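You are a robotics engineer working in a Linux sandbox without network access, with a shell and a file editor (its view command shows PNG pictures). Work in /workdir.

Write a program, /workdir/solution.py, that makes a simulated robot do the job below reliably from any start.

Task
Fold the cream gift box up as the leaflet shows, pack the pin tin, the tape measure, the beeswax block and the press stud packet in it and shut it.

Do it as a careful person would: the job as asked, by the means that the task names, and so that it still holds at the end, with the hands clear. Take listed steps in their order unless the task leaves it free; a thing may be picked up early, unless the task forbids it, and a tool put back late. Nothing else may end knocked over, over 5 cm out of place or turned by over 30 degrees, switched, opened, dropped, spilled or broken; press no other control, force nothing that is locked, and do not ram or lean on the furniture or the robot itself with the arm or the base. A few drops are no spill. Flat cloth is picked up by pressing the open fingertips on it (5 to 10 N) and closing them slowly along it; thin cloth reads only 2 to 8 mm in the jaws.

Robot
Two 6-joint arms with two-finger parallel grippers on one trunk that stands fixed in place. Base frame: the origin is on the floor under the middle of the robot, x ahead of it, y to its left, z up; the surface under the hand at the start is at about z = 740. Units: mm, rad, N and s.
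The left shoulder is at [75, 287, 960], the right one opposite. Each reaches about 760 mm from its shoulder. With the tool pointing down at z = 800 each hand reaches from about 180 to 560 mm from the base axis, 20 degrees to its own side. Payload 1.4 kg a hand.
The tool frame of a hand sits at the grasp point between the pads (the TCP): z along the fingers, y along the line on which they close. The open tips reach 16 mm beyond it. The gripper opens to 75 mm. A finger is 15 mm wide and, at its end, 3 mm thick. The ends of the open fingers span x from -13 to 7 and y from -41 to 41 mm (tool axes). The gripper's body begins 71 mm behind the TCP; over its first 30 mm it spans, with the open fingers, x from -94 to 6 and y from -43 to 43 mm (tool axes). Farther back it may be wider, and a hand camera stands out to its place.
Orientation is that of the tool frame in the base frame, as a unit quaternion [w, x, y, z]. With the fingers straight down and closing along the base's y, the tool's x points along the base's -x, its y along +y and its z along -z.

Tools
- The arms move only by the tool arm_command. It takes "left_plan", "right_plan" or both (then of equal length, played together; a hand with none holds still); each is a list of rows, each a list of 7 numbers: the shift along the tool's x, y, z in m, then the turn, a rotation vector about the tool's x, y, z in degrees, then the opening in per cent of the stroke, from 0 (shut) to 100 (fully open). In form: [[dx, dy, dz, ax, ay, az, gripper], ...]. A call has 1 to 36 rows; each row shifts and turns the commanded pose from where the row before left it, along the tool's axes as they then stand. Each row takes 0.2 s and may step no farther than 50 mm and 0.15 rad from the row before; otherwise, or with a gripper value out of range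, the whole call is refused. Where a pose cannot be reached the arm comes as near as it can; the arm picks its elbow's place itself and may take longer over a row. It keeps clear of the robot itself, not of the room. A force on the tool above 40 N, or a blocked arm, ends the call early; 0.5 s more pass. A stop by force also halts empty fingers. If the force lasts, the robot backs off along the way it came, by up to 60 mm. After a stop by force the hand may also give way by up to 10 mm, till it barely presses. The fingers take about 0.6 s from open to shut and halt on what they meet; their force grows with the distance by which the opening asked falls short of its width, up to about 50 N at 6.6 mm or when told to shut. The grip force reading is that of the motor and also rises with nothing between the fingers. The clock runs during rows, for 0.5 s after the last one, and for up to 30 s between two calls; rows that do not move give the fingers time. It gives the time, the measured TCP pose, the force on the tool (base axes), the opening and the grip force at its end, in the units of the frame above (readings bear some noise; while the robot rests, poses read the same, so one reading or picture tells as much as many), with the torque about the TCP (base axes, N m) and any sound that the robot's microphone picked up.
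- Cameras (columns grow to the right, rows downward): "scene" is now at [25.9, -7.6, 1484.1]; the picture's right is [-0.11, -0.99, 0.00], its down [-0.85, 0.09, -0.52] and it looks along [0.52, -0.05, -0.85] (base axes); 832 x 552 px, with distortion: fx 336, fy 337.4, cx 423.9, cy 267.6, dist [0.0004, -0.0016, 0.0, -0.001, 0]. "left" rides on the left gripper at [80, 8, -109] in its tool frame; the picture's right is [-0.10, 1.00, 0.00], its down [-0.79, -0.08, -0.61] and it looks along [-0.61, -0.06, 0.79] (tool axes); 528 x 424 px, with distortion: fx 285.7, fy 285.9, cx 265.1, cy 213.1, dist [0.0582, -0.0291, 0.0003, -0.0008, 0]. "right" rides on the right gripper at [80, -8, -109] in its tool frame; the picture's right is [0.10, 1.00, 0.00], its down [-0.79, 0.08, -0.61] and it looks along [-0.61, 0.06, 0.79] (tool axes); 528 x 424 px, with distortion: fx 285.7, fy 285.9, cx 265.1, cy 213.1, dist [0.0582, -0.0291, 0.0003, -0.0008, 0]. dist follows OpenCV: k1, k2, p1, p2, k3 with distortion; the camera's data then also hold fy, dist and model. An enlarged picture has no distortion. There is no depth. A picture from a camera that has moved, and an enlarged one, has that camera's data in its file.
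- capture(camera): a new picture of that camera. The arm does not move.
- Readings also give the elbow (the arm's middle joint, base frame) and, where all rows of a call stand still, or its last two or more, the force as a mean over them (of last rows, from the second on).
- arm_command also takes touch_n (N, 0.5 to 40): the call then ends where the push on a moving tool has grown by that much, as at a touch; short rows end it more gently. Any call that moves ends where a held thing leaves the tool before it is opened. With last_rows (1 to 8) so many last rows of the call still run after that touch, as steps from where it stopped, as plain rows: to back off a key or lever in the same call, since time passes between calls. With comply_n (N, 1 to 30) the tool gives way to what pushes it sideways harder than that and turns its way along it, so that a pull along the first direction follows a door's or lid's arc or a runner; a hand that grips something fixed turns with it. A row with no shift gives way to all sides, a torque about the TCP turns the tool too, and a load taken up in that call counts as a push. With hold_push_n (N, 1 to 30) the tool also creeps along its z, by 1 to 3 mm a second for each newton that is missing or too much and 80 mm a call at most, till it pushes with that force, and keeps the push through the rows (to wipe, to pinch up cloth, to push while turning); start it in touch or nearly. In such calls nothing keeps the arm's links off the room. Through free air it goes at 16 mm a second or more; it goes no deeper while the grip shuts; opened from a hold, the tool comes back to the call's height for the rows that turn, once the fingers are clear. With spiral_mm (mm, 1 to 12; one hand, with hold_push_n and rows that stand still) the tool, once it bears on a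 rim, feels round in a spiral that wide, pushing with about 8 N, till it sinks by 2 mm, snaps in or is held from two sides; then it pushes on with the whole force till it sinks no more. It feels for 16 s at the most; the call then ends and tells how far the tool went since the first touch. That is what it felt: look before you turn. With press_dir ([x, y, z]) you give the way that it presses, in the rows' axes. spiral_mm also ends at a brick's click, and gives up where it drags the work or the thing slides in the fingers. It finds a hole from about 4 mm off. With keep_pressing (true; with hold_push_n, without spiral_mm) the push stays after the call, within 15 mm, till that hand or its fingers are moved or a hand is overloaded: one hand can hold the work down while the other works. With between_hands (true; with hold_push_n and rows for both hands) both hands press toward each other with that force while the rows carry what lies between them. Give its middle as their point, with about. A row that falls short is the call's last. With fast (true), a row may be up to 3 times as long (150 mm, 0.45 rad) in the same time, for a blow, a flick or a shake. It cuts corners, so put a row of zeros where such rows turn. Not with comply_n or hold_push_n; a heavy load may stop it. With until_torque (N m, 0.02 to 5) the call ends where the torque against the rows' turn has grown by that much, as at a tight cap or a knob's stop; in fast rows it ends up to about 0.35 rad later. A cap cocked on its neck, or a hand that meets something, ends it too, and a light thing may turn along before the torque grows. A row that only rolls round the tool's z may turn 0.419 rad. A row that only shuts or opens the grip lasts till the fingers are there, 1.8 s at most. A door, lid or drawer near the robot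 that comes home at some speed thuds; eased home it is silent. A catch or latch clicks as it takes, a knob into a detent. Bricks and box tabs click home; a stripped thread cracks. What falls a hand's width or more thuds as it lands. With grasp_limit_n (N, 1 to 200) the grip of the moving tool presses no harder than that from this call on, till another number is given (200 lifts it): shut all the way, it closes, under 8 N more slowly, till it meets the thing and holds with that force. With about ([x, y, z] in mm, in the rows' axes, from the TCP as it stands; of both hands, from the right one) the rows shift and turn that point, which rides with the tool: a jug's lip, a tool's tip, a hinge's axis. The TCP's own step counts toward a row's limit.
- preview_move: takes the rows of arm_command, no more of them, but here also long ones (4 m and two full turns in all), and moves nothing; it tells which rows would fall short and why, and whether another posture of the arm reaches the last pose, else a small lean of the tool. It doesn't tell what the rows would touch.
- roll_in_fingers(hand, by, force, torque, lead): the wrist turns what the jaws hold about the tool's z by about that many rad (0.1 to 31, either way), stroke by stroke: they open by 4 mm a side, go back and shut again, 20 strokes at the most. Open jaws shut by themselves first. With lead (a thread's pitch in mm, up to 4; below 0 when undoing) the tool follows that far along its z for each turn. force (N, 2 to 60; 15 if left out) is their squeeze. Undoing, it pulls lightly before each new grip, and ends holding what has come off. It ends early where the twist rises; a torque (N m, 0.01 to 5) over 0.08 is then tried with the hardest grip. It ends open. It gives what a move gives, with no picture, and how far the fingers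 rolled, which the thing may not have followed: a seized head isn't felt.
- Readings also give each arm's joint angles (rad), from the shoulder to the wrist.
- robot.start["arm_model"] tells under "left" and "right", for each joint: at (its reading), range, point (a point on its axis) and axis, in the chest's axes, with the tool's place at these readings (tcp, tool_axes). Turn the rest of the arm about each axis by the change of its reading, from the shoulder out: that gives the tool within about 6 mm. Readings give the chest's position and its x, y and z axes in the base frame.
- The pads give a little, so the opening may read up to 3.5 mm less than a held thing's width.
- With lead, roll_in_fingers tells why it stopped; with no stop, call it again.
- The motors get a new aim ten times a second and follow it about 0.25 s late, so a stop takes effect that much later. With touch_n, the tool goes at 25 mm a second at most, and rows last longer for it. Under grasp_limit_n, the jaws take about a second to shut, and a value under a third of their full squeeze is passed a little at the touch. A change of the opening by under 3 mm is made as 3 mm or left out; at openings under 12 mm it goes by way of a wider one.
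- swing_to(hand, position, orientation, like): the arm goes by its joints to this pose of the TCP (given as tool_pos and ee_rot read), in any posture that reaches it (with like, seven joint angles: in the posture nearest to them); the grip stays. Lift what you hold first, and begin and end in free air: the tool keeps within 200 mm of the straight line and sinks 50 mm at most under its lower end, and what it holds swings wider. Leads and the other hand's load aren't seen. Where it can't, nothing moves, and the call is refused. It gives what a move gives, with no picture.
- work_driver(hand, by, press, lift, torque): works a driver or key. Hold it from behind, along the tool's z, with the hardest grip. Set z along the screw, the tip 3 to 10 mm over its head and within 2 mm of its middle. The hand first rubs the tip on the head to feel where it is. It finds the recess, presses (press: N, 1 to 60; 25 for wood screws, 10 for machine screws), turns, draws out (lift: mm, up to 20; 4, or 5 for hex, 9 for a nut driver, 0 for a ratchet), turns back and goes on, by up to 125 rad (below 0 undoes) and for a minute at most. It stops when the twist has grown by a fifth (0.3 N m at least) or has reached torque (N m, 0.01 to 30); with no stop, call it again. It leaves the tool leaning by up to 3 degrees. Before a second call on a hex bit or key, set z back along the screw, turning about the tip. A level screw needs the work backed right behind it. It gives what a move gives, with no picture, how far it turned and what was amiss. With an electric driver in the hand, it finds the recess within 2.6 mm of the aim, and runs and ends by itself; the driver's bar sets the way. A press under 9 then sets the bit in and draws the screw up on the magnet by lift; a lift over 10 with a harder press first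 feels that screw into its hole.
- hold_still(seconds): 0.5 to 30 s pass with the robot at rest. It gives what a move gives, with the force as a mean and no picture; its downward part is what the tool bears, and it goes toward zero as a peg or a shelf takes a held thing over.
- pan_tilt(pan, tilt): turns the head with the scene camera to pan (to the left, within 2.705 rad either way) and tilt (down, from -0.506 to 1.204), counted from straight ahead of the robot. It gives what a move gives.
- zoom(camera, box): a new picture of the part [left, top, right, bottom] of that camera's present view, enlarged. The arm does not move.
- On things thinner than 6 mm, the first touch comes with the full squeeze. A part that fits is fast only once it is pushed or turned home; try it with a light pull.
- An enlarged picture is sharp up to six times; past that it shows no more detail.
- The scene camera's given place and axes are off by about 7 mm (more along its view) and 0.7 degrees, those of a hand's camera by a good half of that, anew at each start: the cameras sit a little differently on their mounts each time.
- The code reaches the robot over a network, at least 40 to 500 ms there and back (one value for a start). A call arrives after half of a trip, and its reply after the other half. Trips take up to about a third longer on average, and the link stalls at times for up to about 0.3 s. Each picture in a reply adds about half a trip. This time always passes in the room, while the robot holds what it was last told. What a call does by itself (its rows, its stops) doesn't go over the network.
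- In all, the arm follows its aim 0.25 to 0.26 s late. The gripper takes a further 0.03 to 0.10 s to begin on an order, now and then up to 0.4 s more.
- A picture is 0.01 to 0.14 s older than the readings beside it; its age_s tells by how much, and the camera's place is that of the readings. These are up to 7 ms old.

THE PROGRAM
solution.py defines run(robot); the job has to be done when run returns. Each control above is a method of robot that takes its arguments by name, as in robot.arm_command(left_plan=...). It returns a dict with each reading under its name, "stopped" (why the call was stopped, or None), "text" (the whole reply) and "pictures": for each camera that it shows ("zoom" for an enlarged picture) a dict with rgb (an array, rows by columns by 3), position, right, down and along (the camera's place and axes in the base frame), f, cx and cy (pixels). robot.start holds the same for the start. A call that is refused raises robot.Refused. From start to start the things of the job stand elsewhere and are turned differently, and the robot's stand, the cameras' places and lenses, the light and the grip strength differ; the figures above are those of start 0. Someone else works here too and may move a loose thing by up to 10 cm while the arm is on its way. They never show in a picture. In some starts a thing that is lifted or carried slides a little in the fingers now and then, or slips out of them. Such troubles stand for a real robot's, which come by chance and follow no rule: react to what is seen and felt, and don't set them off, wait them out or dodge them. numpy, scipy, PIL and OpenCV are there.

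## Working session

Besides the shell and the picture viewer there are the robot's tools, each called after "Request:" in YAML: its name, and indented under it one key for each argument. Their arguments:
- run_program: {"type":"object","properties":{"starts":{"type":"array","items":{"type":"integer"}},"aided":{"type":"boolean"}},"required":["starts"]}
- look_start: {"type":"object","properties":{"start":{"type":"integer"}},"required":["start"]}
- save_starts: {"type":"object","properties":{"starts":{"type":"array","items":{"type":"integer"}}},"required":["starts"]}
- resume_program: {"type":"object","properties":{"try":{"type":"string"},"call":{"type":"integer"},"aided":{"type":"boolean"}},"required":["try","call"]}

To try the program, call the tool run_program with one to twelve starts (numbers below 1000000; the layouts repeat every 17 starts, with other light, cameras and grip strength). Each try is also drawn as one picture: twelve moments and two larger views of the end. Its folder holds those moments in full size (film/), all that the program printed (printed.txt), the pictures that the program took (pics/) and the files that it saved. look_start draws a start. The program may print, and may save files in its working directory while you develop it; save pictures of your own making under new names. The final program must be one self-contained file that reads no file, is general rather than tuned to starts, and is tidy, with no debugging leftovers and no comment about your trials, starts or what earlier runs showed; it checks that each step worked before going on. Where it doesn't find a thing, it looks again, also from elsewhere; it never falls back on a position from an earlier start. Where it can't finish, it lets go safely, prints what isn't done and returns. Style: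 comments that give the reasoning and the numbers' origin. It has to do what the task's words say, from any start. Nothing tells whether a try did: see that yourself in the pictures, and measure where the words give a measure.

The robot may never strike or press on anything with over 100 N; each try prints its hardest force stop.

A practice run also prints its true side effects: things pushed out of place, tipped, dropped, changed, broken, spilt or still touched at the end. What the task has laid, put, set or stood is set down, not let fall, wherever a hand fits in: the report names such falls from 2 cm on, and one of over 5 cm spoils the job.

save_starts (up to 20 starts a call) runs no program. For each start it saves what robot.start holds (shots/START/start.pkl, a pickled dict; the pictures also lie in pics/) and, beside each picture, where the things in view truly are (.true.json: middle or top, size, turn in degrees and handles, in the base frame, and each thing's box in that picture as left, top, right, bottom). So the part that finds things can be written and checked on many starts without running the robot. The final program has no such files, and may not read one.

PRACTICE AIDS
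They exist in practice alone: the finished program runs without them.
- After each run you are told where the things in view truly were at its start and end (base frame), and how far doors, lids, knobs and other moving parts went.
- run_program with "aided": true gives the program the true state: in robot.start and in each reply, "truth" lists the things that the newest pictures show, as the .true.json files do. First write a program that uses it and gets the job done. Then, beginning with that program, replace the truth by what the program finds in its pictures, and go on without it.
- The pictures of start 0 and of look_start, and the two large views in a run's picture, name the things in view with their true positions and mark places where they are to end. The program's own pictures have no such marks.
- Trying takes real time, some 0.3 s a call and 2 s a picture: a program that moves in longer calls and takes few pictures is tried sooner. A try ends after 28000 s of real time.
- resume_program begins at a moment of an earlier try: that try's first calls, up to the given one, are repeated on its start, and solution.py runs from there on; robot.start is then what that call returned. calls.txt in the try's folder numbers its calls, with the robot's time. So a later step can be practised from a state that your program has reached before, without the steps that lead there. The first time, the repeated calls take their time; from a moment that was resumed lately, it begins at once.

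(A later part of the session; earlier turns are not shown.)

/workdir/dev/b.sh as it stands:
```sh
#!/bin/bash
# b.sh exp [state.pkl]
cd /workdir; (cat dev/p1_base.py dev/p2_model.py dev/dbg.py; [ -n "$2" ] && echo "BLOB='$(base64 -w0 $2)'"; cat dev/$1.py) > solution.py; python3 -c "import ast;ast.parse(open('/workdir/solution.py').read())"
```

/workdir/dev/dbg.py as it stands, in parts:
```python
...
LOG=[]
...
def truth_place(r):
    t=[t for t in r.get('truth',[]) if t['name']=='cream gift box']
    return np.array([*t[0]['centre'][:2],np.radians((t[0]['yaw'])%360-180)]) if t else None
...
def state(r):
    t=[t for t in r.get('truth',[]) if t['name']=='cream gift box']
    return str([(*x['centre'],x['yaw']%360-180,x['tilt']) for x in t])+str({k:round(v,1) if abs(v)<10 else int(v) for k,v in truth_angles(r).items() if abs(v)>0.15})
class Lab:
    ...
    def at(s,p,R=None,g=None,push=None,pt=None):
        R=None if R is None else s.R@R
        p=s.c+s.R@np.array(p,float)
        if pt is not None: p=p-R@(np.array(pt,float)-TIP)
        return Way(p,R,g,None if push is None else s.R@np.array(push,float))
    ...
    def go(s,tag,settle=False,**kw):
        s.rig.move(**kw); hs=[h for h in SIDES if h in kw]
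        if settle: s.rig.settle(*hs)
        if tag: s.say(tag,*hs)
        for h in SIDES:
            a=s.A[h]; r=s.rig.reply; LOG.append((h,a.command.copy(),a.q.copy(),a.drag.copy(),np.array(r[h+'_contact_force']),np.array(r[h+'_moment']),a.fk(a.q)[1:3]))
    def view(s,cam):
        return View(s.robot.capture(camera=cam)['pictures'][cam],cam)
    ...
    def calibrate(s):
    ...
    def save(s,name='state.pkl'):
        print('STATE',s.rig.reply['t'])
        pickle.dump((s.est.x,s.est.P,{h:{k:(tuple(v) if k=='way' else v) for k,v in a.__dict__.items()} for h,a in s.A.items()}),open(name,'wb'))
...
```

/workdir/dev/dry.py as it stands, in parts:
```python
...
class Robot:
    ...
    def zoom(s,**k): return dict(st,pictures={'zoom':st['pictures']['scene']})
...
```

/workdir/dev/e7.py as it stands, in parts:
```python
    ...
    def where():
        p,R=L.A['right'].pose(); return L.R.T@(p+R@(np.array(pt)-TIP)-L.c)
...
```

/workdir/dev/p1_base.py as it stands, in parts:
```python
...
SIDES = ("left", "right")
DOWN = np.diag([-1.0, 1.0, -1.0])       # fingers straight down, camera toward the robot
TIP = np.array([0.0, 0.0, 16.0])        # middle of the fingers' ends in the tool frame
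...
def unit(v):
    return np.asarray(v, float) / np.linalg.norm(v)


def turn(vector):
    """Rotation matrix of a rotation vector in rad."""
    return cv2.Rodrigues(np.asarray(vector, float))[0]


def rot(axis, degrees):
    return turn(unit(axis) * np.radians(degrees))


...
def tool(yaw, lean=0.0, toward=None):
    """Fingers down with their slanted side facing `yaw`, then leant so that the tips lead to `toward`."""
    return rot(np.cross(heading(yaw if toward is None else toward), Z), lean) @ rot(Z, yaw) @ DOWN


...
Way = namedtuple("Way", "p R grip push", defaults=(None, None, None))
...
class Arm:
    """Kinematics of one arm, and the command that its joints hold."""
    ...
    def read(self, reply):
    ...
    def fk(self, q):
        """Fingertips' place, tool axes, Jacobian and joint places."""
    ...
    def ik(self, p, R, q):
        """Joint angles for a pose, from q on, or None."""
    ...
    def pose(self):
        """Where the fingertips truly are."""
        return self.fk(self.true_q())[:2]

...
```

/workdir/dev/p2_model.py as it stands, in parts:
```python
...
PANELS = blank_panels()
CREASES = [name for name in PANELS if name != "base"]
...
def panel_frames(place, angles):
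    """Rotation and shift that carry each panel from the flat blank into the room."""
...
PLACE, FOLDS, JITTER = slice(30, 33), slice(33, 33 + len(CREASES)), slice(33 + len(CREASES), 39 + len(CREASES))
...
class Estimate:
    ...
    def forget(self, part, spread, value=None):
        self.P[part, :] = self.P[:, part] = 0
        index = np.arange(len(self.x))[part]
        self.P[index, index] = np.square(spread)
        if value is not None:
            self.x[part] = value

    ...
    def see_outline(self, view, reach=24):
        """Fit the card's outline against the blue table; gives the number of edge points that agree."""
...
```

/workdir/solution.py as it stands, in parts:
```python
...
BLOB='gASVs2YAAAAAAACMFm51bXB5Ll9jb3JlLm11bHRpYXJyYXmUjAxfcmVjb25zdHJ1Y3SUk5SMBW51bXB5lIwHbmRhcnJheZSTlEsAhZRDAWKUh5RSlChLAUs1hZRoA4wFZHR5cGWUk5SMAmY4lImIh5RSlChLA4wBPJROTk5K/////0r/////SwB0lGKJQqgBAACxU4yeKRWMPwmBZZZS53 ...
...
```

View /workdir/m1.png

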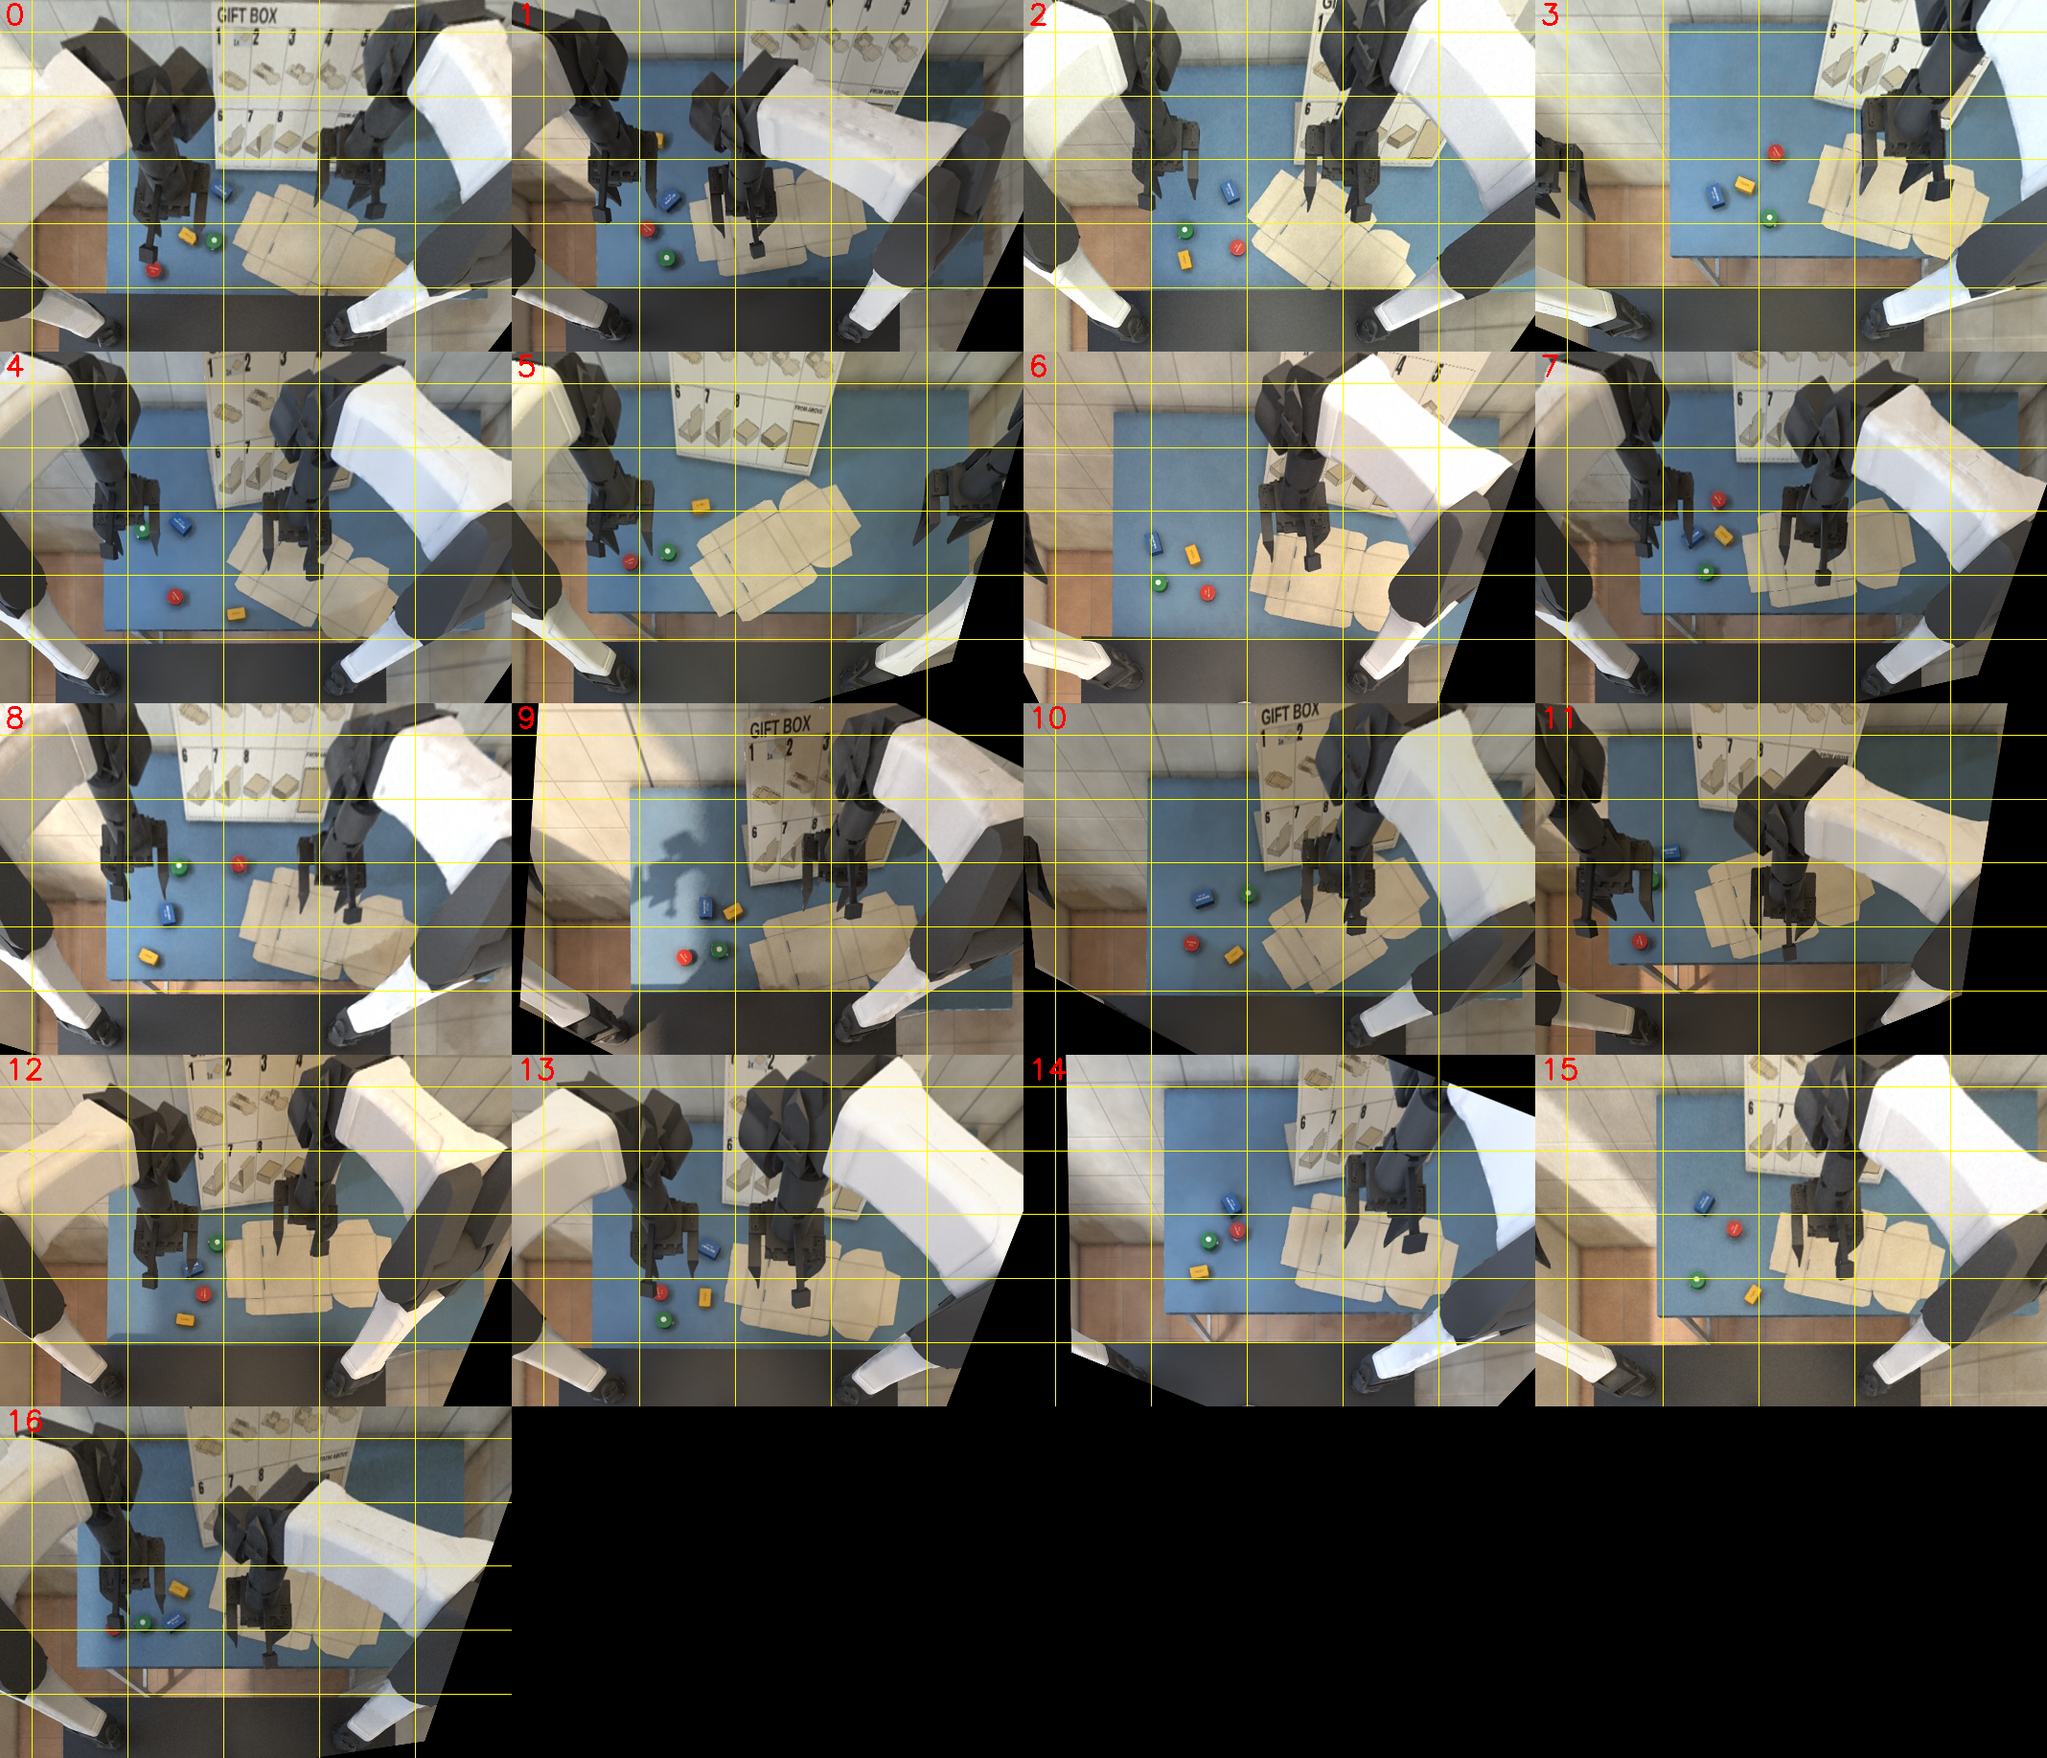

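```bash
cd /workdir; cat dev/dry.py; cat dev/e8.py | head -20; python3 - <<'E'
import pickle,numpy as np,sys
exec(open('dev/p1_base.py').read())
np.set_printoptions(precision=2,suppress=True,linewidth=200)
st=pickle.load(open('shots/0/start.pkl','rb'))
print([k for k in st.keys()])
a=Arm(st,'right'); print(a.limits.T*57.3, a.q0, a.q)
q=a.ik(np.array([400,-300,742.]),DOWN,a.q); p,R,J,pts=a.fk(q); print(q*57.3); print(pts-p); print(J[3:].T)
# leaflet pose from run 002
import json,cv2
cam=json.load(open('runs/002_start5/pics/003_zoom.json')); C=np.array(cam['position']); Rm=np.c_[cam['right'],cam['down'],cam['along']]
px=np.array([[98,381],[546,531],[727,160],[186,27.]])
d=np.c_[(px-[cam['cx'],cam['cy']])/cam['f'],np.ones(4)]@Rm.T
A=C+d[0]*(742-C[2])/d[0,2]; B=C+d[1]*(742-C[2])/d[1,2]; e=unit(B-A)
T=[C+d[k]*((P-C)@e)/(d[k]@e) for k,P in ((2,B),(3,A))]
s=np.linalg.lstsq(np.c_[d[2],-d[3]],B-A,rcond=None)[0]
print(A,B,np.linalg.norm(B-A),T,C+d[2]*s[0],C+d[3]*s[1])
E
```

```text
# dry run: ideal arms, no pictures; catches unreachable way points
import sys,pickle,json
src=open('/workdir/solution.py').read(); G={'__name__':'x'}; exec(src,G); np=G['np']
s=int(sys.argv[1]); st=pickle.load(open(f'/workdir/shots/{s}/start.pkl','rb')); st['truth']=json.load(open(f'/workdir/shots/{s}/pics/000_scene.true.json'))['things']
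class Robot:
    start=st; rows=0; calls=0
    def arm_command(s,**k): s.rows+=len(next(iter(k.values()))); s.calls+=1; return st
    def capture(s,camera): return st
    def zoom(s,**k): return dict(st,pictures={'zoom':st['pictures']['scene']})
    def hold_still(s,**k): return st
def note(s,r):
    for a in s.arms.values(): a.q=a.aim+G['BACKLASH']*a.drag; a.width=a.grip
    return r
G['Rig'].note=note; E=G['Estimate']; E.see_outline=lambda s,*a,**k:100; E.see_fingertips=lambda s,v:True; E.fitted=(0,[0]); G['print']=lambda *a,**k:None
G['Lab'].save=lambda *a:None
r=Robot(); G['run'](r); print('dry ok',r.calls,r.rows)
import re
def run(robot):
    L=Lab(robot,BLOB); A=L.A['right']
    def prev(poses):
        p0,R0=A.fk(A.command)[:2]; p0=p0-R0@TIP; rows=[]
        for p,R in poses:
            p=np.array(p,float)-R@TIP; rows.append([*map(float,R0.T@(p-p0)/1000),*map(float,np.degrees(rotvec(R0.T@R))),80.]); p0,R0=p,R
        return robot.preview_move(right_plan=rows)['text']
    first=True
    for name,R in (('yaw0',tool(0)),('yaw30',tool(30)),('yaw-30',tool(-30)),('yaw90',tool(90)),('yaw90 l20',tool(90,20,0)),('yaw90 l45',tool(90,45,0)),('yaw0 side50',tool(0,50,90)),('yaw0 l30',tool(0,30))):
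        o=[]
        for y,z in ((-420,742),(-250,742),(-120,742),(-250,800)):
            xs=np.arange(440,120,-10)
            t=prev([((440,y,900),R)]+[((x,y,z),R) for x in xs])
            if first: print(t[:600]); first=False
            m=re.findall(r'[Rr]ow (\d+)[^;]*?(meet[^;,)]*|joint[^;,)]*|reach)',t); m=[k for k in m if int(k[0])>1]
            o.append((y,z,int(xs[int(m[0][0])-2]),m[0][1][-12:]) if m else (y,z,'ok'))
        print(name,o)
['stopped', 'text', 't', 'left_tool_pos', 'left_ee_rot', 'left_contact_force', 'left_moment', 'left_width', 'left_grasp_force', 'left_joint angles', 'left_elbow', 'right_tool_pos', 'right_ee_rot', 'right_contact_force', 'right_moment', 'right_width', 'right_grasp_force', 'right_joint angles', 'right_elbow', 'chest position', 'chest axes', 'head pan, tilt', 'pictures', 'arm_model']
[[-148.01  -88.01    2.    -88.01    2.   -118.01]
 [ 173.01  118.01  175.01   88.01  178.01  118.01]] [0.17 0.23 1.61 1.3  1.56 0.17] [0.17 0.23 1.61 1.3  1.56 0.17]
[  0.02  40.42 103.51  36.09  90.01   0.02]
[[-340.     -0.1   177.1 ]
 [-320.01   -0.09  218.  ]
 [-148.79    0.01  418.97]
 [  44.03    0.09  256.36]
 [  83.44    0.04  182.27]
 [  43.94    0.02  147.06]]
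[[ 0.  0.  1.]
 [-0.  1.  0.]
 [-0.  1. -0.]
 [-0.  1. -0.]
 [-1. -0. -0.]
 [ 0. -0. -1.]]
[776.31 182.72 742.  ] [ 710.73 -230.42  742.  ] 418.3128082441214 [array([ 860.42, -254.18, 1000.51]), array([ 922.2 ,  159.57, 1001.57])] [ 858.25 -253.46 1001.77] [ 923.37  159.75 1000.94]
```

```bash
cd /workdir
cat > dev/coll.py <<'E'
# offline clearance model (exec'ed after p1,p2)
def hand_cloud(w):
    F=[]
    for z in np.arange(15,-62,-7.):
        t=np.interp(z,[-55,-10,16],[27,7,2]); x0=np.interp(z,[-60,-30,16],[-94,-48,-6])
        for x in np.linspace(x0,7,2+int((7-x0)/9)):
            for s in (1,-1): F+=[(x,s*w/2,z,0),(x,s*(w/2+t),z,0)]
    B=[(x,y,z,6) for x in np.linspace(-88,0,6) for y in np.linspace(-41,41,6) for z in (-77,-86)]
    B+=[(-44,0,z,29) for z in (-110,-125,-140)]
    C=[(x,0,-119,7) for x in np.arange(-10,80,12)]+[(86,0,-116,17)]
    return [np.array(a,float) for a in (F,B,C)]
def cloud(arm,q,w):
    p,R,J,pts=arm.fk(q); ax=J[3:].T; o={}
    for n,a in zip(('finger','body','cam'),hand_cloud(w)): o[n]=np.c_[p+(a[:,:3]-TIP)@R.T,a[:,3]]
    c5=pts[4]+ax[4]*39.4
    m=[np.r_[c5-ax[4]*d,30] for d in (0,20,40,58)]
    m+=[np.r_[c5-ax[4]*55*(1-k)+(pts[3]-c5)*k,30] for k in (.3,.6)]
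    m+=[np.r_[pts[3]+ax[3]*d,33] for d in (-15,15)]
    o['wrist']=np.array(m)
    o['arm']=np.array([np.r_[pts[3]+(pts[2]-pts[3])*k,36] for k in np.linspace(.1,1,8)])
    return o
def dist(a,b):
    d=np.linalg.norm(a[:,None,:3]-b[None,:,:3],axis=2)-a[:,None,3]-b[None,:,3]; return d.min()
def panel_dist(a,frames):
    out={}
    for n,(R,t) in frames.items():
        l=(a[:,:3]-t)@R; P=np.array(PANELS[n][3],float); Q=np.roll(P,-1,0); e=Q-P
        k=np.clip(((l[:,None,:2]-P)*e).sum(2)/((e*e).sum(1)+1e-9),0,1); d=np.linalg.norm(l[:,None,:2]-P-k[...,None]*e,axis=2).min(1)
        cr=((P[:,1]>l[:,None,1])!=(Q[:,1]>l[:,None,1]))&(l[:,None,0]<P[:,0]+(l[:,None,1]-P[:,1])*e[:,0]/np.where(e[:,1]==0,1,e[:,1]))
        d[cr.sum(1)%2==1]=0
        out[n]=(np.hypot(d,l[:,2])-a[:,3]-.8).min()
    return out
def clear(arms,qs,ws,frames=None):
    C={h:cloud(arms[h],qs[h],ws[h]) for h in qs}; o={}
    if len(C)==2:
        d,n=min((dist(a,b),i+'-'+j) for i,a in C['left'].items() for j,b in C['right'].items()); o['hands']=(d,n)
    for h,c in C.items():
        o[h[0]+'tab']=min(((a[:,2]-a[:,3]).min()-740,n) for n,a in c.items() if n!='finger')
        o[h[0]+'slab']=min(((np.linalg.norm(np.maximum(0,np.c_[a[:,0]-150,a[:,2]-845,np.abs(a[:,1])-450]),axis=1)-a[:,3]).min(),n) for n,a in c.items())
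        o[h[0]+'leaf']=min((((560-a[:,0])*.866+(a[:,2]-740)*.5-a[:,3]+1000*(a[:,1]>60)+1000*(a[:,2]>1040)).min(),n) for n,a in c.items())
        if frames: o[h[0]+'box']=min((d,n+'-'+k) for n,a in c.items() if n!='finger' for k,d in panel_dist(a,frames).items())
    return o
E
cat > dev/t0.py <<'E'
import pickle
exec(open('/workdir/dev/p1_base.py').read()); exec(open('/workdir/dev/p2_model.py').read()); exec(open('/workdir/dev/coll.py').read())
np.set_printoptions(precision=0,suppress=True,linewidth=200)
st=pickle.load(open('/workdir/shots/0/start.pkl','rb')); A={h:Arm(st,h) for h in SIDES}
def check(tag,place,ang={},**hs):
    Rb=rot(Z,place[2]); c=np.array([place[0],place[1],740.]); qs={}; ws={}; o=tag+': '
    for h,(p,R,w,*pt) in hs.items():
        R=Rb@R; p=c+Rb@np.array(p,float)
        if pt: p=p-R@(np.array(pt[0],float)-TIP)
        a=A[h]; az=np.arctan2(p[1]-a.points[0][1],p[0]-60); q=a.ik(p,R,np.array([az*np.sign(a.axes[0][2]),.7,1.8,.6,1.57,0]))
        if q is None or (q<a.limits[:,0]).any() or (q>a.limits[:,1]).any(): o+=f'{h} UNREACHABLE {None if q is None else q*57.3} '; continue
        qs[h]=q; ws[h]=w; o+=f'{h[0]}{q*57.3} '
    fr=panel_frames([place[0],place[1],np.radians(place[2])],np.radians([ang.get(k,0) for k in CREASES]))
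    print(o,' '.join(f'{k}={d:.0f}({n})' for k,(d,n) in clear(A,qs,ws,fr).items() if d<(60 if k=='hands' else 25)))
E
cat > /tmp/a.py <<'E'
exec(open('/workdir/dev/t0.py').read())
P=(472,-11,16)
check('refused',P,left=((0,40,2),tool(-60,35),0),right=((-157,-20,2),tool(90),0))
check('ok',P,left=((0,60,2),tool(-60,35),0),right=((-157,-45,2),tool(90),0))
check('ok23',P,left=((-20,65,2),tool(-60,40),0),right=((-128,-136,0),tool(0,7,90),60,(0,-30,16)))
P=(365,-110,15); pt=(0,-30,16)
for yl,ll in((-70,40),(-90,40)):
  HL=((-10,10,2),tool(yl,ll),0)
  check('A scoop',P,left=HL,right=((-128,-136,0),tool(0,7,90),60,pt))
  check('A under',P,left=HL,right=((-135,-60,3),tool(0,50,90),60,pt))
  check('A 60',P,left=HL,right=((-125,-60,35),tool(0,50,90),60,pt))
  check('A 60b',P,left=HL,right=((-125,-50,35),tool(45,40,90),60,pt))
  check('A 110',P,left=HL,right=((-85,-40,35),tool(90,35,90),60,pt))
pt=(0,30,16)
for yr,lr in((20,40),(50,40),(70,40)):
  HR=((10,-10,2),tool(yr,lr),0)
  check('B scoop',P,right=HR,left=((128,136,0),tool(0,7,-90),60,pt))
  check('B under',P,right=HR,left=((135,60,3),tool(0,50,-90),60,pt))
  check('B 110',P,right=HR,left=((85,40,35),tool(0,45,-90),60,pt))
  check('B 110b',P,right=HR,left=((85,40,35),tool(-90,35,-90),60,pt))
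E
python3 /tmp/a.py
```

```text
refused: l[ 33.  42. 107.  -3.  83.  -9.] r[ 47.  38. 108.  34.  90. -59.]  hands=29(wrist-wrist)
ok: l[ 31.  40. 111.  -5.  82. -11.] r[ 43.  36. 111.  32.  90. -63.]  hands=55(body-wrist)
ok23: l[ 32.  36. 122. -18.  82.  -9.] r[ 21.  42. 101.  37.  83.   5.]  
A scoop: l[ 54.  43. 109. -12.  89.  -1.] r[ 10.  22. 137.  22.  83.  -5.]  hands=50(finger-finger)
A under: l[ 54.  43. 109. -12.  89.  -1.] r[ -2.  35. 131.  33.  43. -25.]  hands=44(body-finger) rslab=22(cam)
A 60: l[ 54.  43. 109. -12.  89.  -1.] r[ -1.  29. 129.  40.  43. -24.]  hands=37(body-finger)
A 60b: l[ 54.  43. 109. -12.  89.  -1.] r[  9.  12. 142.  30.  50. -52.]  hands=36(body-finger)
A 110: l[ 54.  43. 109. -12.  89.  -1.] r[ 14.  11. 144.  26.  55. -91.]  hands=6(body-finger)
A scoop: l[ 50.  44. 106.  -7.  74. -20.] r[ 10.  22. 137.  22.  83.  -5.]  hands=55(finger-finger)
A under: l[ 50.  44. 106.  -7.  74. -20.] r[ -2.  35. 131.  33.  43. -25.]  hands=49(finger-finger) rslab=22(cam)
A 60: l[ 50.  44. 106.  -7.  74. -20.] r[ -1.  29. 129.  40.  43. -24.]  hands=49(body-finger)
A 60b: l[ 50.  44. 106.  -7.  74. -20.] r[  9.  12. 142.  30.  50. -52.]  hands=47(body-finger)
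A 110: l[ 50.  44. 106.  -7.  74. -20.] r[ 14.  11. 144.  26.  55. -91.]  hands=13(body-finger)
B scoop: r[ 29.  26. 144. -30.  86.  -5.] l[29. 63. 60. 52. 85. 44.]  
B under: r[ 29.  26. 144. -30.  86.  -5.] l[24. 56. 90. -2. 53. 51.]  
B 110: r[ 29.  26. 144. -30.  86.  -5.] l[31. 47. 94.  3. 60. 56.]  hands=52(finger-finger)
B 110b: r[ 29.  26. 144. -30.  86.  -5.] l[ 41.  42.  97.  11.  71. -29.]  hands=-1(finger-body)
B scoop: r[ 21.  27. 137. -16.  63. -37.] l[29. 63. 60. 52. 85. 44.]  
B under: r[ 21.  27. 137. -16.  63. -37.] l[24. 56. 90. -2. 53. 51.]  
B 110: r[ 21.  27. 137. -16.  63. -37.] l[31. 47. 94.  3. 60. 56.]  hands=42(finger-finger)
B 110b: r[ 21.  27. 137. -16.  63. -37.] l[ 41.  42.  97.  11.  71. -29.]  hands=0(finger-body)
B scoop: r[ 18.  31. 127.   4.  54. -61.] l[29. 63. 60. 52. 85. 44.]  
B under: r[ 18.  31. 127.   4.  54. -61.] l[24. 56. 90. -2. 53. 51.]  
B 110: r[ 18.  31. 127.   4.  54. -61.] l[31. 47. 94.  3. 60. 56.]  hands=38(finger-finger)
B 110b: r[ 18.  31. 127.   4.  54. -61.] l[ 41.  42.  97.  11.  71. -29.]  hands=9(finger-body)
```

```bash
cd /workdir; cat > dev/e9.py <<'E'
def work(robot):
    L=Lab(robot); L.calibrate(); at=L.at
    def drag(goal,F,p=(0,-40),yaw=0):
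        L.est.x[PLACE]=truth_place(L.rig.reply) if truth_place(L.rig.reply) is not None else L.est.x[PLACE]
        R=tool(yaw); a=L.est.x[PLACE].copy(); b=np.array([goal[0],goal[1],np.radians(goal[2])])
        L.go('',right=[at([*p,80],R,75,[0,0,0]),at([*p,12],R)])
        L.go('press',right=[at([*p,2],R,push=[0,0,-F])],speed=3)
        ways=[]
        for k in np.linspace(0,1,6)[1:]:
            L.est.x[PLACE]=a+(b-a)*k; ways.append(at([*p,2],R))
        L.go(f'drag{goal}',right=ways,speed=8,spin=.04)
        L.go('',right=[at([*p,4],R,push=[0,0,0]),at([*p,80],R)],speed=10); print(state(L.rig.reply))
    drag((390,-220,9),8)
    drag((390,-220,-15),8)
    drag((365,-110,15),8)
    drag((365,-110,15),5)
    L.go('',right=[Way(np.array([300,-480,960.]),tool(-30),75)])
    L.est.forget(PLACE,[10,10,.05],truth_place(L.rig.reply)); print(L.est.see_outline(L.zoom((0,-70,0),220),24),L.est.x[PLACE]*[1,1,57.3])
    L.save()
E
dev/b.sh e9; python3 dev/dry.py 1
```

```text
Traceback (most recent call last):
  File "/workdir/dev/dry.py", line 16, in <module>
    r=Robot(); G['run'](r); print('dry ok',r.calls,r.rows)
               ~^^^^^^^
KeyError: 'run'
```

Request:
run_program:
  starts: [1]
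  aided: true

```text
start 1: the program crashed; ended at 0 s after 0 calls; force stops 0; side effects: none; picture: runs/025_start1/film.png
truly, at the start (base frame, mm): cream gift box middle [390.0, -72.0, 741.0], turned -171.0 degrees; pin tin middle [363.0, 257.0, 749.0], turned -130.0 degrees; cream gift box inside top [390.0, -73.0, 742.0], turned -171.0 degrees; tape measure middle [277.0, 201.0, 750.0], turned 71.0 degrees; beeswax block middle [636.0, 234.0, 749.0], turned 78.0 degrees; press stud packet middle [453.0, 190.0, 749.0], turned 133.0 degrees; cream gift box right front ear middle [251.0, 14.0, 741.0], turned to -0.0 degrees (shut 90.0, open 0.0); cream gift box right side middle [268.0, -91.0, 741.0], turned to 0.0 degrees (shut 90.0, open 0.0); cream gift box front wall middle [373.0, 34.0, 741.0], turned to -0.0 degrees (shut 90.0, open 0.0); cream gift box inner wall middle [364.0, 93.0, 741.0], turned to -0.0 degrees (shut 90.0, open 0.0); cream gift box wall top middle [368.0, 64.0, 741.0], turned to -0.0 degrees (shut 90.0, open 0.0); cream gift box right back ear middle [285.0, -196.0, 741.0], turned to 0.0 degrees (shut 90.0, open 0.0); cream gift box back wall middle [407.0, -177.0, 741.0], turned to -0.0 degrees (shut 90.0, open 0.0); cream gift box left front ear middle [495.0, 53.0, 741.0], turned to -0.0 degrees (shut 90.0, open 0.0); cream gift box left side middle [512.0, -52.0, 741.0], turned to 0.0 degrees (shut 90.0, open 0.0); cream gift box right lid wing middle [311.0, -301.0, 741.0], turned to 0.0 degrees (shut 90.0, open 0.0)
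truly, at the end (base frame, mm): cream gift box middle [390.0, -72.0, 741.0], turned -171.0 degrees; pin tin middle [363.0, 257.0, 749.0], turned -130.0 degrees; cream gift box inside top [390.0, -73.0, 742.0], turned -171.0 degrees; tape measure middle [277.0, 201.0, 750.0], turned 71.0 degrees; beeswax block middle [636.0, 234.0, 749.0], turned 78.0 degrees; press stud packet middle [453.0, 190.0, 749.0], turned 133.0 degrees; cream gift box right front ear middle [251.0, 14.0, 741.0], turned to -0.0 degrees (shut 90.0, open 0.0); cream gift box right side middle [268.0, -91.0, 741.0], turned to 0.0 degrees (shut 90.0, open 0.0); cream gift box front wall middle [373.0, 34.0, 741.0], turned to -0.0 degrees (shut 90.0, open 0.0); cream gift box inner wall middle [364.0, 93.0, 741.0], turned to -0.0 degrees (shut 90.0, open 0.0); cream gift box wall top middle [368.0, 64.0, 741.0], turned to -0.0 degrees (shut 90.0, open 0.0); cream gift box right back ear middle [285.0, -196.0, 741.0], turned to 0.0 degrees (shut 90.0, open 0.0); cream gift box back wall middle [407.0, -177.0, 741.0], turned to -0.0 degrees (shut 90.0, open 0.0); cream gift box left front ear middle [495.0, 53.0, 741.0], turned to -0.0 degrees (shut 90.0, open 0.0); cream gift box left side middle [512.0, -52.0, 741.0], turned to 0.0 degrees (shut 90.0, open 0.0); cream gift box right lid wing middle [311.0, -301.0, 741.0], turned to 0.0 degrees (shut 90.0, open 0.0)
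truly, parts that move: cream gift box right front ear turns from 90 (shut) to 0 (open) degrees: -0 at the start, -0 to -0 on the way, -0 at the end; cream gift box right side turns from 90 (shut) to 0 (open) degrees: 0 at the start, 0 to 0 on the way, 0 at the end; cream gift box front wall turns from 90 (shut) to 0 (open) degrees: -0 at the start, -0 to -0 on the way, -0 at the end; cream gift box inner wall turns from 90 (shut) to 0 (open) degrees: -0 at the start, -0 to -0 on the way, -0 at the end; cream gift box wall top turns from 90 (shut) to 0 (open) degrees: -0 at the start, -0 to -0 on the way, -0 at the end; cream gift box right back ear turns from 90 (shut) to 0 (open) degrees: 0 at the start, 0 to 0 on the way, 0 at the end; cream gift box back wall turns from 90 (shut) to 0 (open) degrees: -0 at the start, -0 to -0 on the way, -0 at the end; cream gift box left front ear turns from 90 (shut) to 0 (open) degrees: -0 at the start, -0 to -0 on the way, -0 at the end
Traceback (most recent call last):
KeyError: 'run'
```

```bash
cd /workdir; cat >> dev/dbg.py <<'E'
def run(robot):
    try: work(robot)
    finally: pickle.dump(LOG,open('log.pkl','wb'))
E
dev/b.sh e9; python3 dev/dry.py 1
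```

```text
dry ok 28 329
```

Request:
run_program:
  starts: [1]
  aided: true

```text
start 1: the program ran to its end; ended at 104 s after 41 calls; force stops 0; side effects: none; picture: runs/026_start1/film.png
truly, at the start (base frame, mm): cream gift box middle [390.0, -72.0, 741.0], turned -171.0 degrees; pin tin middle [363.0, 257.0, 749.0], turned -130.0 degrees; cream gift box inside top [390.0, -73.0, 742.0], turned -171.0 degrees; tape measure middle [277.0, 201.0, 750.0], turned 71.0 degrees; beeswax block middle [636.0, 234.0, 749.0], turned 78.0 degrees; press stud packet middle [453.0, 190.0, 749.0], turned 133.0 degrees; cream gift box right front ear middle [251.0, 14.0, 741.0], turned to -0.0 degrees (shut 90.0, open 0.0); cream gift box right side middle [268.0, -91.0, 741.0], turned to 0.0 degrees (shut 90.0, open 0.0); cream gift box front wall middle [373.0, 34.0, 741.0], turned to -0.0 degrees (shut 90.0, open 0.0); cream gift box inner wall middle [364.0, 93.0, 741.0], turned to -0.0 degrees (shut 90.0, open 0.0); cream gift box wall top middle [368.0, 64.0, 741.0], turned to -0.0 degrees (shut 90.0, open 0.0); cream gift box right back ear middle [285.0, -196.0, 741.0], turned to 0.0 degrees (shut 90.0, open 0.0); cream gift box back wall middle [407.0, -177.0, 741.0], turned to -0.0 degrees (shut 90.0, open 0.0); cream gift box left front ear middle [495.0, 53.0, 741.0], turned to -0.0 degrees (shut 90.0, open 0.0); cream gift box left side middle [512.0, -52.0, 741.0], turned to 0.0 degrees (shut 90.0, open 0.0); cream gift box right lid wing middle [311.0, -301.0, 741.0], turned to 0.0 degrees (shut 90.0, open 0.0)
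truly, at the end (base frame, mm): cream gift box middle [377.0, -122.0, 741.0], turned -178.0 degrees; pin tin middle [363.0, 257.0, 749.0], turned -130.0 degrees; cream gift box inside top [377.0, -123.0, 742.0], turned -178.0 degrees; tape measure middle [277.0, 201.0, 750.0], turned 71.0 degrees; beeswax block middle [636.0, 234.0, 749.0], turned 78.0 degrees; press stud packet middle [453.0, 190.0, 749.0], turned 133.0 degrees; cream gift box lid flap middle [386.0, -432.0, 741.0], turned to 0.0 degrees (shut 90.0, open 0.0); cream gift box right lid wing middle [269.0, -340.0, 741.0], turned to 0.0 degrees (shut 90.0, open 0.0); cream gift box lid middle [383.0, -333.0, 741.0], turned to 0.0 degrees (shut 90.0, open 0.0); cream gift box right back ear middle [257.0, -232.0, 741.0], turned to 0.0 degrees (shut 90.0, open 0.0); cream gift box left lid wing middle [497.0, -333.0, 741.0], turned to 0.0 degrees (shut 90.0, open 0.0); cream gift box back wall middle [380.0, -229.0, 741.0], turned to -0.0 degrees (shut 90.0, open 0.0); cream gift box left back ear middle [503.0, -225.0, 741.0], turned to 0.0 degrees (shut 90.0, open 0.0); cream gift box inner wall middle [372.0, 44.0, 741.0], turned to 0.0 degrees (shut 90.0, open 0.0); cream gift box right side middle [253.0, -126.0, 741.0], turned to 0.0 degrees (shut 90.0, open 0.0); cream gift box wall top middle [373.0, 15.0, 741.0], turned to 0.0 degrees (shut 90.0, open 0.0)
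truly, parts that move: cream gift box right front ear turns from 90 (shut) to 0 (open) degrees: -0 at the start, -0 to -0 on the way, 0 at the end; cream gift box right side turns from 90 (shut) to 0 (open) degrees: 0 at the start, 0 to 0 on the way, 0 at the end; cream gift box front wall turns from 90 (shut) to 0 (open) degrees: -0 at the start, -0 to -0 on the way, 0 at the end; cream gift box inner wall turns from 90 (shut) to 0 (open) degrees: -0 at the start, -0 to -0 on the way, 0 at the end; cream gift box wall top turns from 90 (shut) to 0 (open) degrees: -0 at the start, -0 to -0 on the way, 0 at the end; cream gift box right back ear turns from 90 (shut) to 0 (open) degrees: 0 at the start, 0 to 0 on the way, 0 at the end; cream gift box back wall turns from 90 (shut) to 0 (open) degrees: -0 at the start, -0 to -0 on the way, -0 at the end; cream gift box left front ear turns from 90 (shut) to 0 (open) degrees: -0 at the start, -0 to -0 on the way, 0 at the end
   zoom [(390.0, -72.0, 741.0, 9.0, 0)]{}
scene 381
right True 148 0.14 [  3.8 -18.4  29.1 -53.7 -17.6 -64.5] [ 5.4 -2.5 -4.6] [394.  -69.8   9.1]
right True 126 0.11 [  5.2 -15.1  23.2 -46.4 -18.5 -63. ] [ 6.2 -3.2 -5.6] [394.2 -70.7   9.3]
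right True 202 0.13 [  6.2 -14.4  19.8 -46.1 -16.8 -66.6] [ 6.1 -2.6 -5.5] [395.4 -70.6   9.4]
right True 145 0.14 [  4.4 -14.8  19.9 -47.5 -17.6 -72.3] [ 6.  -2.6 -5.7] [395.9 -71.1   9.6]
left True 220 0.13 [ 18.9   2.2   2.4 -35.7  42.8 -23.4] [-1.6 -5.3  2.3] [396.4 -71.1   9.6]
left True 177 0.12 [ 18.7  -1.1   6.6 -36.9  43.7 -24.5] [-1.8 -5.1  2.7] [396.5 -71.1   9.5]
left True 156 0.15 [ 19.8  -0.1   4.3 -37.9  46.1 -20.6] [-0.9 -5.2  3.1] [396.9 -71.8   9.5]
left False 192 0.11 [ 19.1   3.8  -2.9 -34.5  44.5 -24.7] [-1.  -5.2  3.2] [397.6 -72.3   9.4]
press r:[ -4.5 -42.7   2.5] e[-4.5 -2.7  0.5] F[ 0 -1 12] w75  [(390.0, -72.0, 741.0, 9.0, 0)]{}
drag(390, -220, 9) r:[  4.  -32.6   1.6] e[ 4.   7.4 -0.4] F[5 4 6] w75  [(412.0, -207.0, 741.0, -2.0, 0)]{}
[(412.0, -207.0, 741.0, -2.0, 0)]{}
press r:[ -3.2 -41.7   0.5] e[-3.2 -1.7 -1.5] F[ 2  1 12] w75  [(412.0, -207.0, 741.0, -2.0, 0)]{}
drag(390, -220, -15) r:[ 22.6 -34.6   1.1] e[22.6  5.4 -0.9] F[6 3 4] w75  [(404.0, -215.0, 741.0, -3.0, 0)]{}
[(401.0, -215.0, 741.0, -2.0, 0)]{}
press r:[ -4.3 -43.    0.5] e[-4.3 -3.  -1.5] F[ 1  0 11] w75  [(401.0, -215.0, 741.0, -2.0, 0)]{}
drag(365, -110, 15) r:[  5.  -57.8   3.5] e[  5.  -17.8   1.5] F[-2 -4  9] w75  [(383.0, -139.0, 741.0, 1.0, 0)]{}
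[(383.0, -138.0, 741.0, 1.0, 0)]{}
press r:[ -4.2 -41.4   0.8] e[-4.2 -1.4 -1.2] F[-3  0  9] w75  [(383.0, -138.0, 741.0, 1.0, 0)]{}
drag(365, -110, 15) r:[  3.9 -49.    2.3] e[ 3.9 -9.   0.3] F[-5 -3  7] w75  [(377.0, -122.0, 741.0, 2.0, 0)]{}
[(377.0, -122.0, 741.0, 2.0, 0)]{}
   zoom [(377.0, -122.0, 741.0, 2.0, 0)]{}
381 [ 384.4 -122.6    1.9]
STATE 102.9
```

```bash
cd /workdir
cat >> dev/dbg.py <<'E'
def radial(side,p,least=0,more=0):
    d=p[:2]-[60,300 if side=='left' else -300]; az=np.degrees(np.arctan2(d[1],d[0]))
    return tool(az,max(least,np.clip((np.linalg.norm(d)-440)/4.2,0,46))+more)
PARK={'left':Way(np.array([330,380,960.]),DOWN,75,np.zeros(3)),'right':Way(np.array([300,-480,960.]),tool(-30),75,np.zeros(3))}
def slide(L,goal,F=7):
    a=L.est.x[PLACE].copy(); b=np.array([goal[0],goal[1],np.radians(goal[2])]); spots={'left':(0,105),'right':(0,-200)}
    def way(h,pl,z,f=0):
        p=np.r_[pl[:2],740+z]+turn(Z*pl[2])@np.r_[spots[h],0]; return Way(p,radial(h,p,15),0,np.array([0,0,-f]))
    L.go('',True,**{h:[way(h,a,70),way(h,a,10)] for h in SIDES})
    L.go('press',**{h:[way(h,a,2,F)] for h in SIDES},speed=3)
    p0={h:L.A[h].pose()[0] for h in SIDES}; Rb=turn(Z*a[2]); spots={h:(Rb.T@(p0[h]-np.r_[a[:2],0]))[:2] for h in SIDES}
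    L.go('',**{h:[way(h,a+(b-a)*k,2,F) for k in (.25,.5,.75,1)] for h in SIDES},speed=8)
    for _ in range(3):
        e={h:(way(h,b,2).p-L.A[h].pose()[0])*[1,1,0] for h in SIDES}; print('  lag',e['left'][:2],e['right'][:2],state(L.rig.reply))
        if max(np.linalg.norm(x) for x in e.values())<4: break
        L.go('',**{h:[Way(L.A[h].way.p+e[h])] for h in SIDES},speed=5)
    p1={h:L.A[h].pose()[0] for h in SIDES}
    L.go('',**{h:[Way(p1[h]+3*Z,push=np.zeros(3)),Way(p1[h]+70*Z)] for h in SIDES},speed=15)
    L.go('',**{h:[PARK[h]] for h in SIDES})
    L.est.forget(PLACE,[10,10,.05],b); print(L.est.see_outline(L.zoom((0,-70,0),220),24),L.est.x[PLACE]*[1,1,57.3])
E
cat > dev/e10.py <<'E'
def work(robot):
    L=Lab(robot,BLOB)
    slide(L,(372,-110,15))
    for h,p,R in (('left',(40,70,110),tool(-50,20)),('right',(-60,-110,100),tool(10,10))):
        L.go('',True,**{h:[L.at(p,R,75)]},rest=2); v=L.view(h); print(h,L.est.see_outline(v,12),L.est.x[PLACE]*[1,1,57.3]); L.go('',**{h:[PARK[h]]})
    L.save()
E
dev/b.sh e10 runs/026_start1/state.pkl; tail -3 runs/026_start1/calls.txt | cut -c1-200
```

```text
39 99.0 s arm_command
40 102.9 s arm_command
41 103.4 s zoom
```

Request:
resume_program:
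  try: "026_start1"
  call: 41
  aided: true

```text
start 1: the program ran to its end; ended at 155 s after 23 calls; force stops 0; side effects: none; picture: runs/027_start1/film.png
truly, at the start (base frame, mm): cream gift box middle [390.0, -72.0, 741.0], turned -171.0 degrees; pin tin middle [363.0, 257.0, 749.0], turned -130.0 degrees; cream gift box inside top [390.0, -73.0, 742.0], turned -171.0 degrees; tape measure middle [277.0, 201.0, 750.0], turned 71.0 degrees; beeswax block middle [636.0, 234.0, 749.0], turned 78.0 degrees; press stud packet middle [453.0, 190.0, 749.0], turned 133.0 degrees; cream gift box right front ear middle [251.0, 14.0, 741.0], turned to -0.0 degrees (shut 90.0, open 0.0); cream gift box right side middle [268.0, -91.0, 741.0], turned to 0.0 degrees (shut 90.0, open 0.0); cream gift box front wall middle [373.0, 34.0, 741.0], turned to -0.0 degrees (shut 90.0, open 0.0); cream gift box inner wall middle [364.0, 93.0, 741.0], turned to -0.0 degrees (shut 90.0, open 0.0); cream gift box wall top middle [368.0, 64.0, 741.0], turned to -0.0 degrees (shut 90.0, open 0.0); cream gift box right back ear middle [285.0, -196.0, 741.0], turned to 0.0 degrees (shut 90.0, open 0.0); cream gift box back wall middle [407.0, -177.0, 741.0], turned to -0.0 degrees (shut 90.0, open 0.0); cream gift box left front ear middle [495.0, 53.0, 741.0], turned to -0.0 degrees (shut 90.0, open 0.0); cream gift box left side middle [512.0, -52.0, 741.0], turned to 0.0 degrees (shut 90.0, open 0.0); cream gift box right lid wing middle [311.0, -301.0, 741.0], turned to 0.0 degrees (shut 90.0, open 0.0)
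truly, at the end (base frame, mm): cream gift box middle [379.0, -109.0, 741.0], turned -171.0 degrees; pin tin middle [363.0, 257.0, 749.0], turned -130.0 degrees; cream gift box inside top [379.0, -111.0, 742.0], turned -171.0 degrees; tape measure middle [277.0, 201.0, 750.0], turned 71.0 degrees; beeswax block middle [636.0, 234.0, 749.0], turned 78.0 degrees; press stud packet middle [453.0, 190.0, 749.0], turned 133.0 degrees; cream gift box right lid wing middle [298.0, -338.0, 741.0], turned to 0.1 degrees (shut 90.0, open 0.0); cream gift box lid flap middle [425.0, -416.0, 741.0], turned to 0.0 degrees (shut 90.0, open 0.0); cream gift box lid middle [411.0, -318.0, 741.0], turned to 0.0 degrees (shut 90.0, open 0.0); cream gift box right back ear middle [273.0, -233.0, 741.0], turned to 0.0 degrees (shut 90.0, open 0.0); cream gift box back wall middle [395.0, -215.0, 741.0], turned to -0.0 degrees (shut 90.0, open 0.0); cream gift box left lid wing middle [524.0, -305.0, 741.0], turned to 0.1 degrees (shut 90.0, open 0.0); cream gift box inner wall middle [355.0, 55.0, 741.0], turned to -0.0 degrees (shut 90.0, open 0.0); cream gift box right side middle [257.0, -128.0, 741.0], turned to 0.0 degrees (shut 90.0, open 0.0); cream gift box wall top middle [359.0, 26.0, 741.0], turned to 0.1 degrees (shut 90.0, open 0.0); cream gift box left back ear middle [517.0, -196.0, 741.0], turned to 0.0 degrees (shut 90.0, open 0.0)
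truly, parts that move: cream gift box right front ear turns from 90 (shut) to 0 (open) degrees: -0 at the start, -0 to -0 on the way, 0 at the end; cream gift box right side turns from 90 (shut) to 0 (open) degrees: 0 at the start, 0 to 0 on the way, 0 at the end; cream gift box front wall turns from 90 (shut) to 0 (open) degrees: -0 at the start, -0 to -0 on the way, -0 at the end; cream gift box inner wall turns from 90 (shut) to 0 (open) degrees: -0 at the start, -0 to -0 on the way, -0 at the end; cream gift box wall top turns from 90 (shut) to 0 (open) degrees: -0 at the start, -0 to 0.1 on the way, 0.1 at the end; cream gift box right back ear turns from 90 (shut) to 0 (open) degrees: 0 at the start, 0 to 0 on the way, 0 at the end; cream gift box back wall turns from 90 (shut) to 0 (open) degrees: -0 at the start, -0 to -0 on the way, -0 at the end; cream gift box left front ear turns from 90 (shut) to 0 (open) degrees: -0 at the start, -0 to -0 on the way, 0 at the end
press l:[ -4.5 108.6   1.9] e[-4.5  3.6 -0.1] F[ 0  0 11] w0 r:[  -6.9 -200.5    1.2] e[-6.9 -0.5 -0.8] F[ 0 -1 10] w0  [(377.0, -122.0, 741.0, 2.0, 0)]{}
  lag [-17.8   3.1] [31.4 14.3] [(375.0, -121.0, 741.0, 2.0, 0)]{}
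  lag [ 2.2 -1.7] [25.2  8.8] [(372.0, -116.0, 741.0, 5.0, 0)]{}
  lag [ 3.8 -2.9] [13.8  3.4] [(374.0, -113.0, 741.0, 7.0, 0)]{}
   zoom [(379.0, -109.0, 741.0, 9.0, 0)]{}
381 [ 386.4 -109.9    8.9]
left 168 [ 386.1 -109.5    8.9]
right 154 [ 386.6 -109.5    9. ]
STATE 154.4
```

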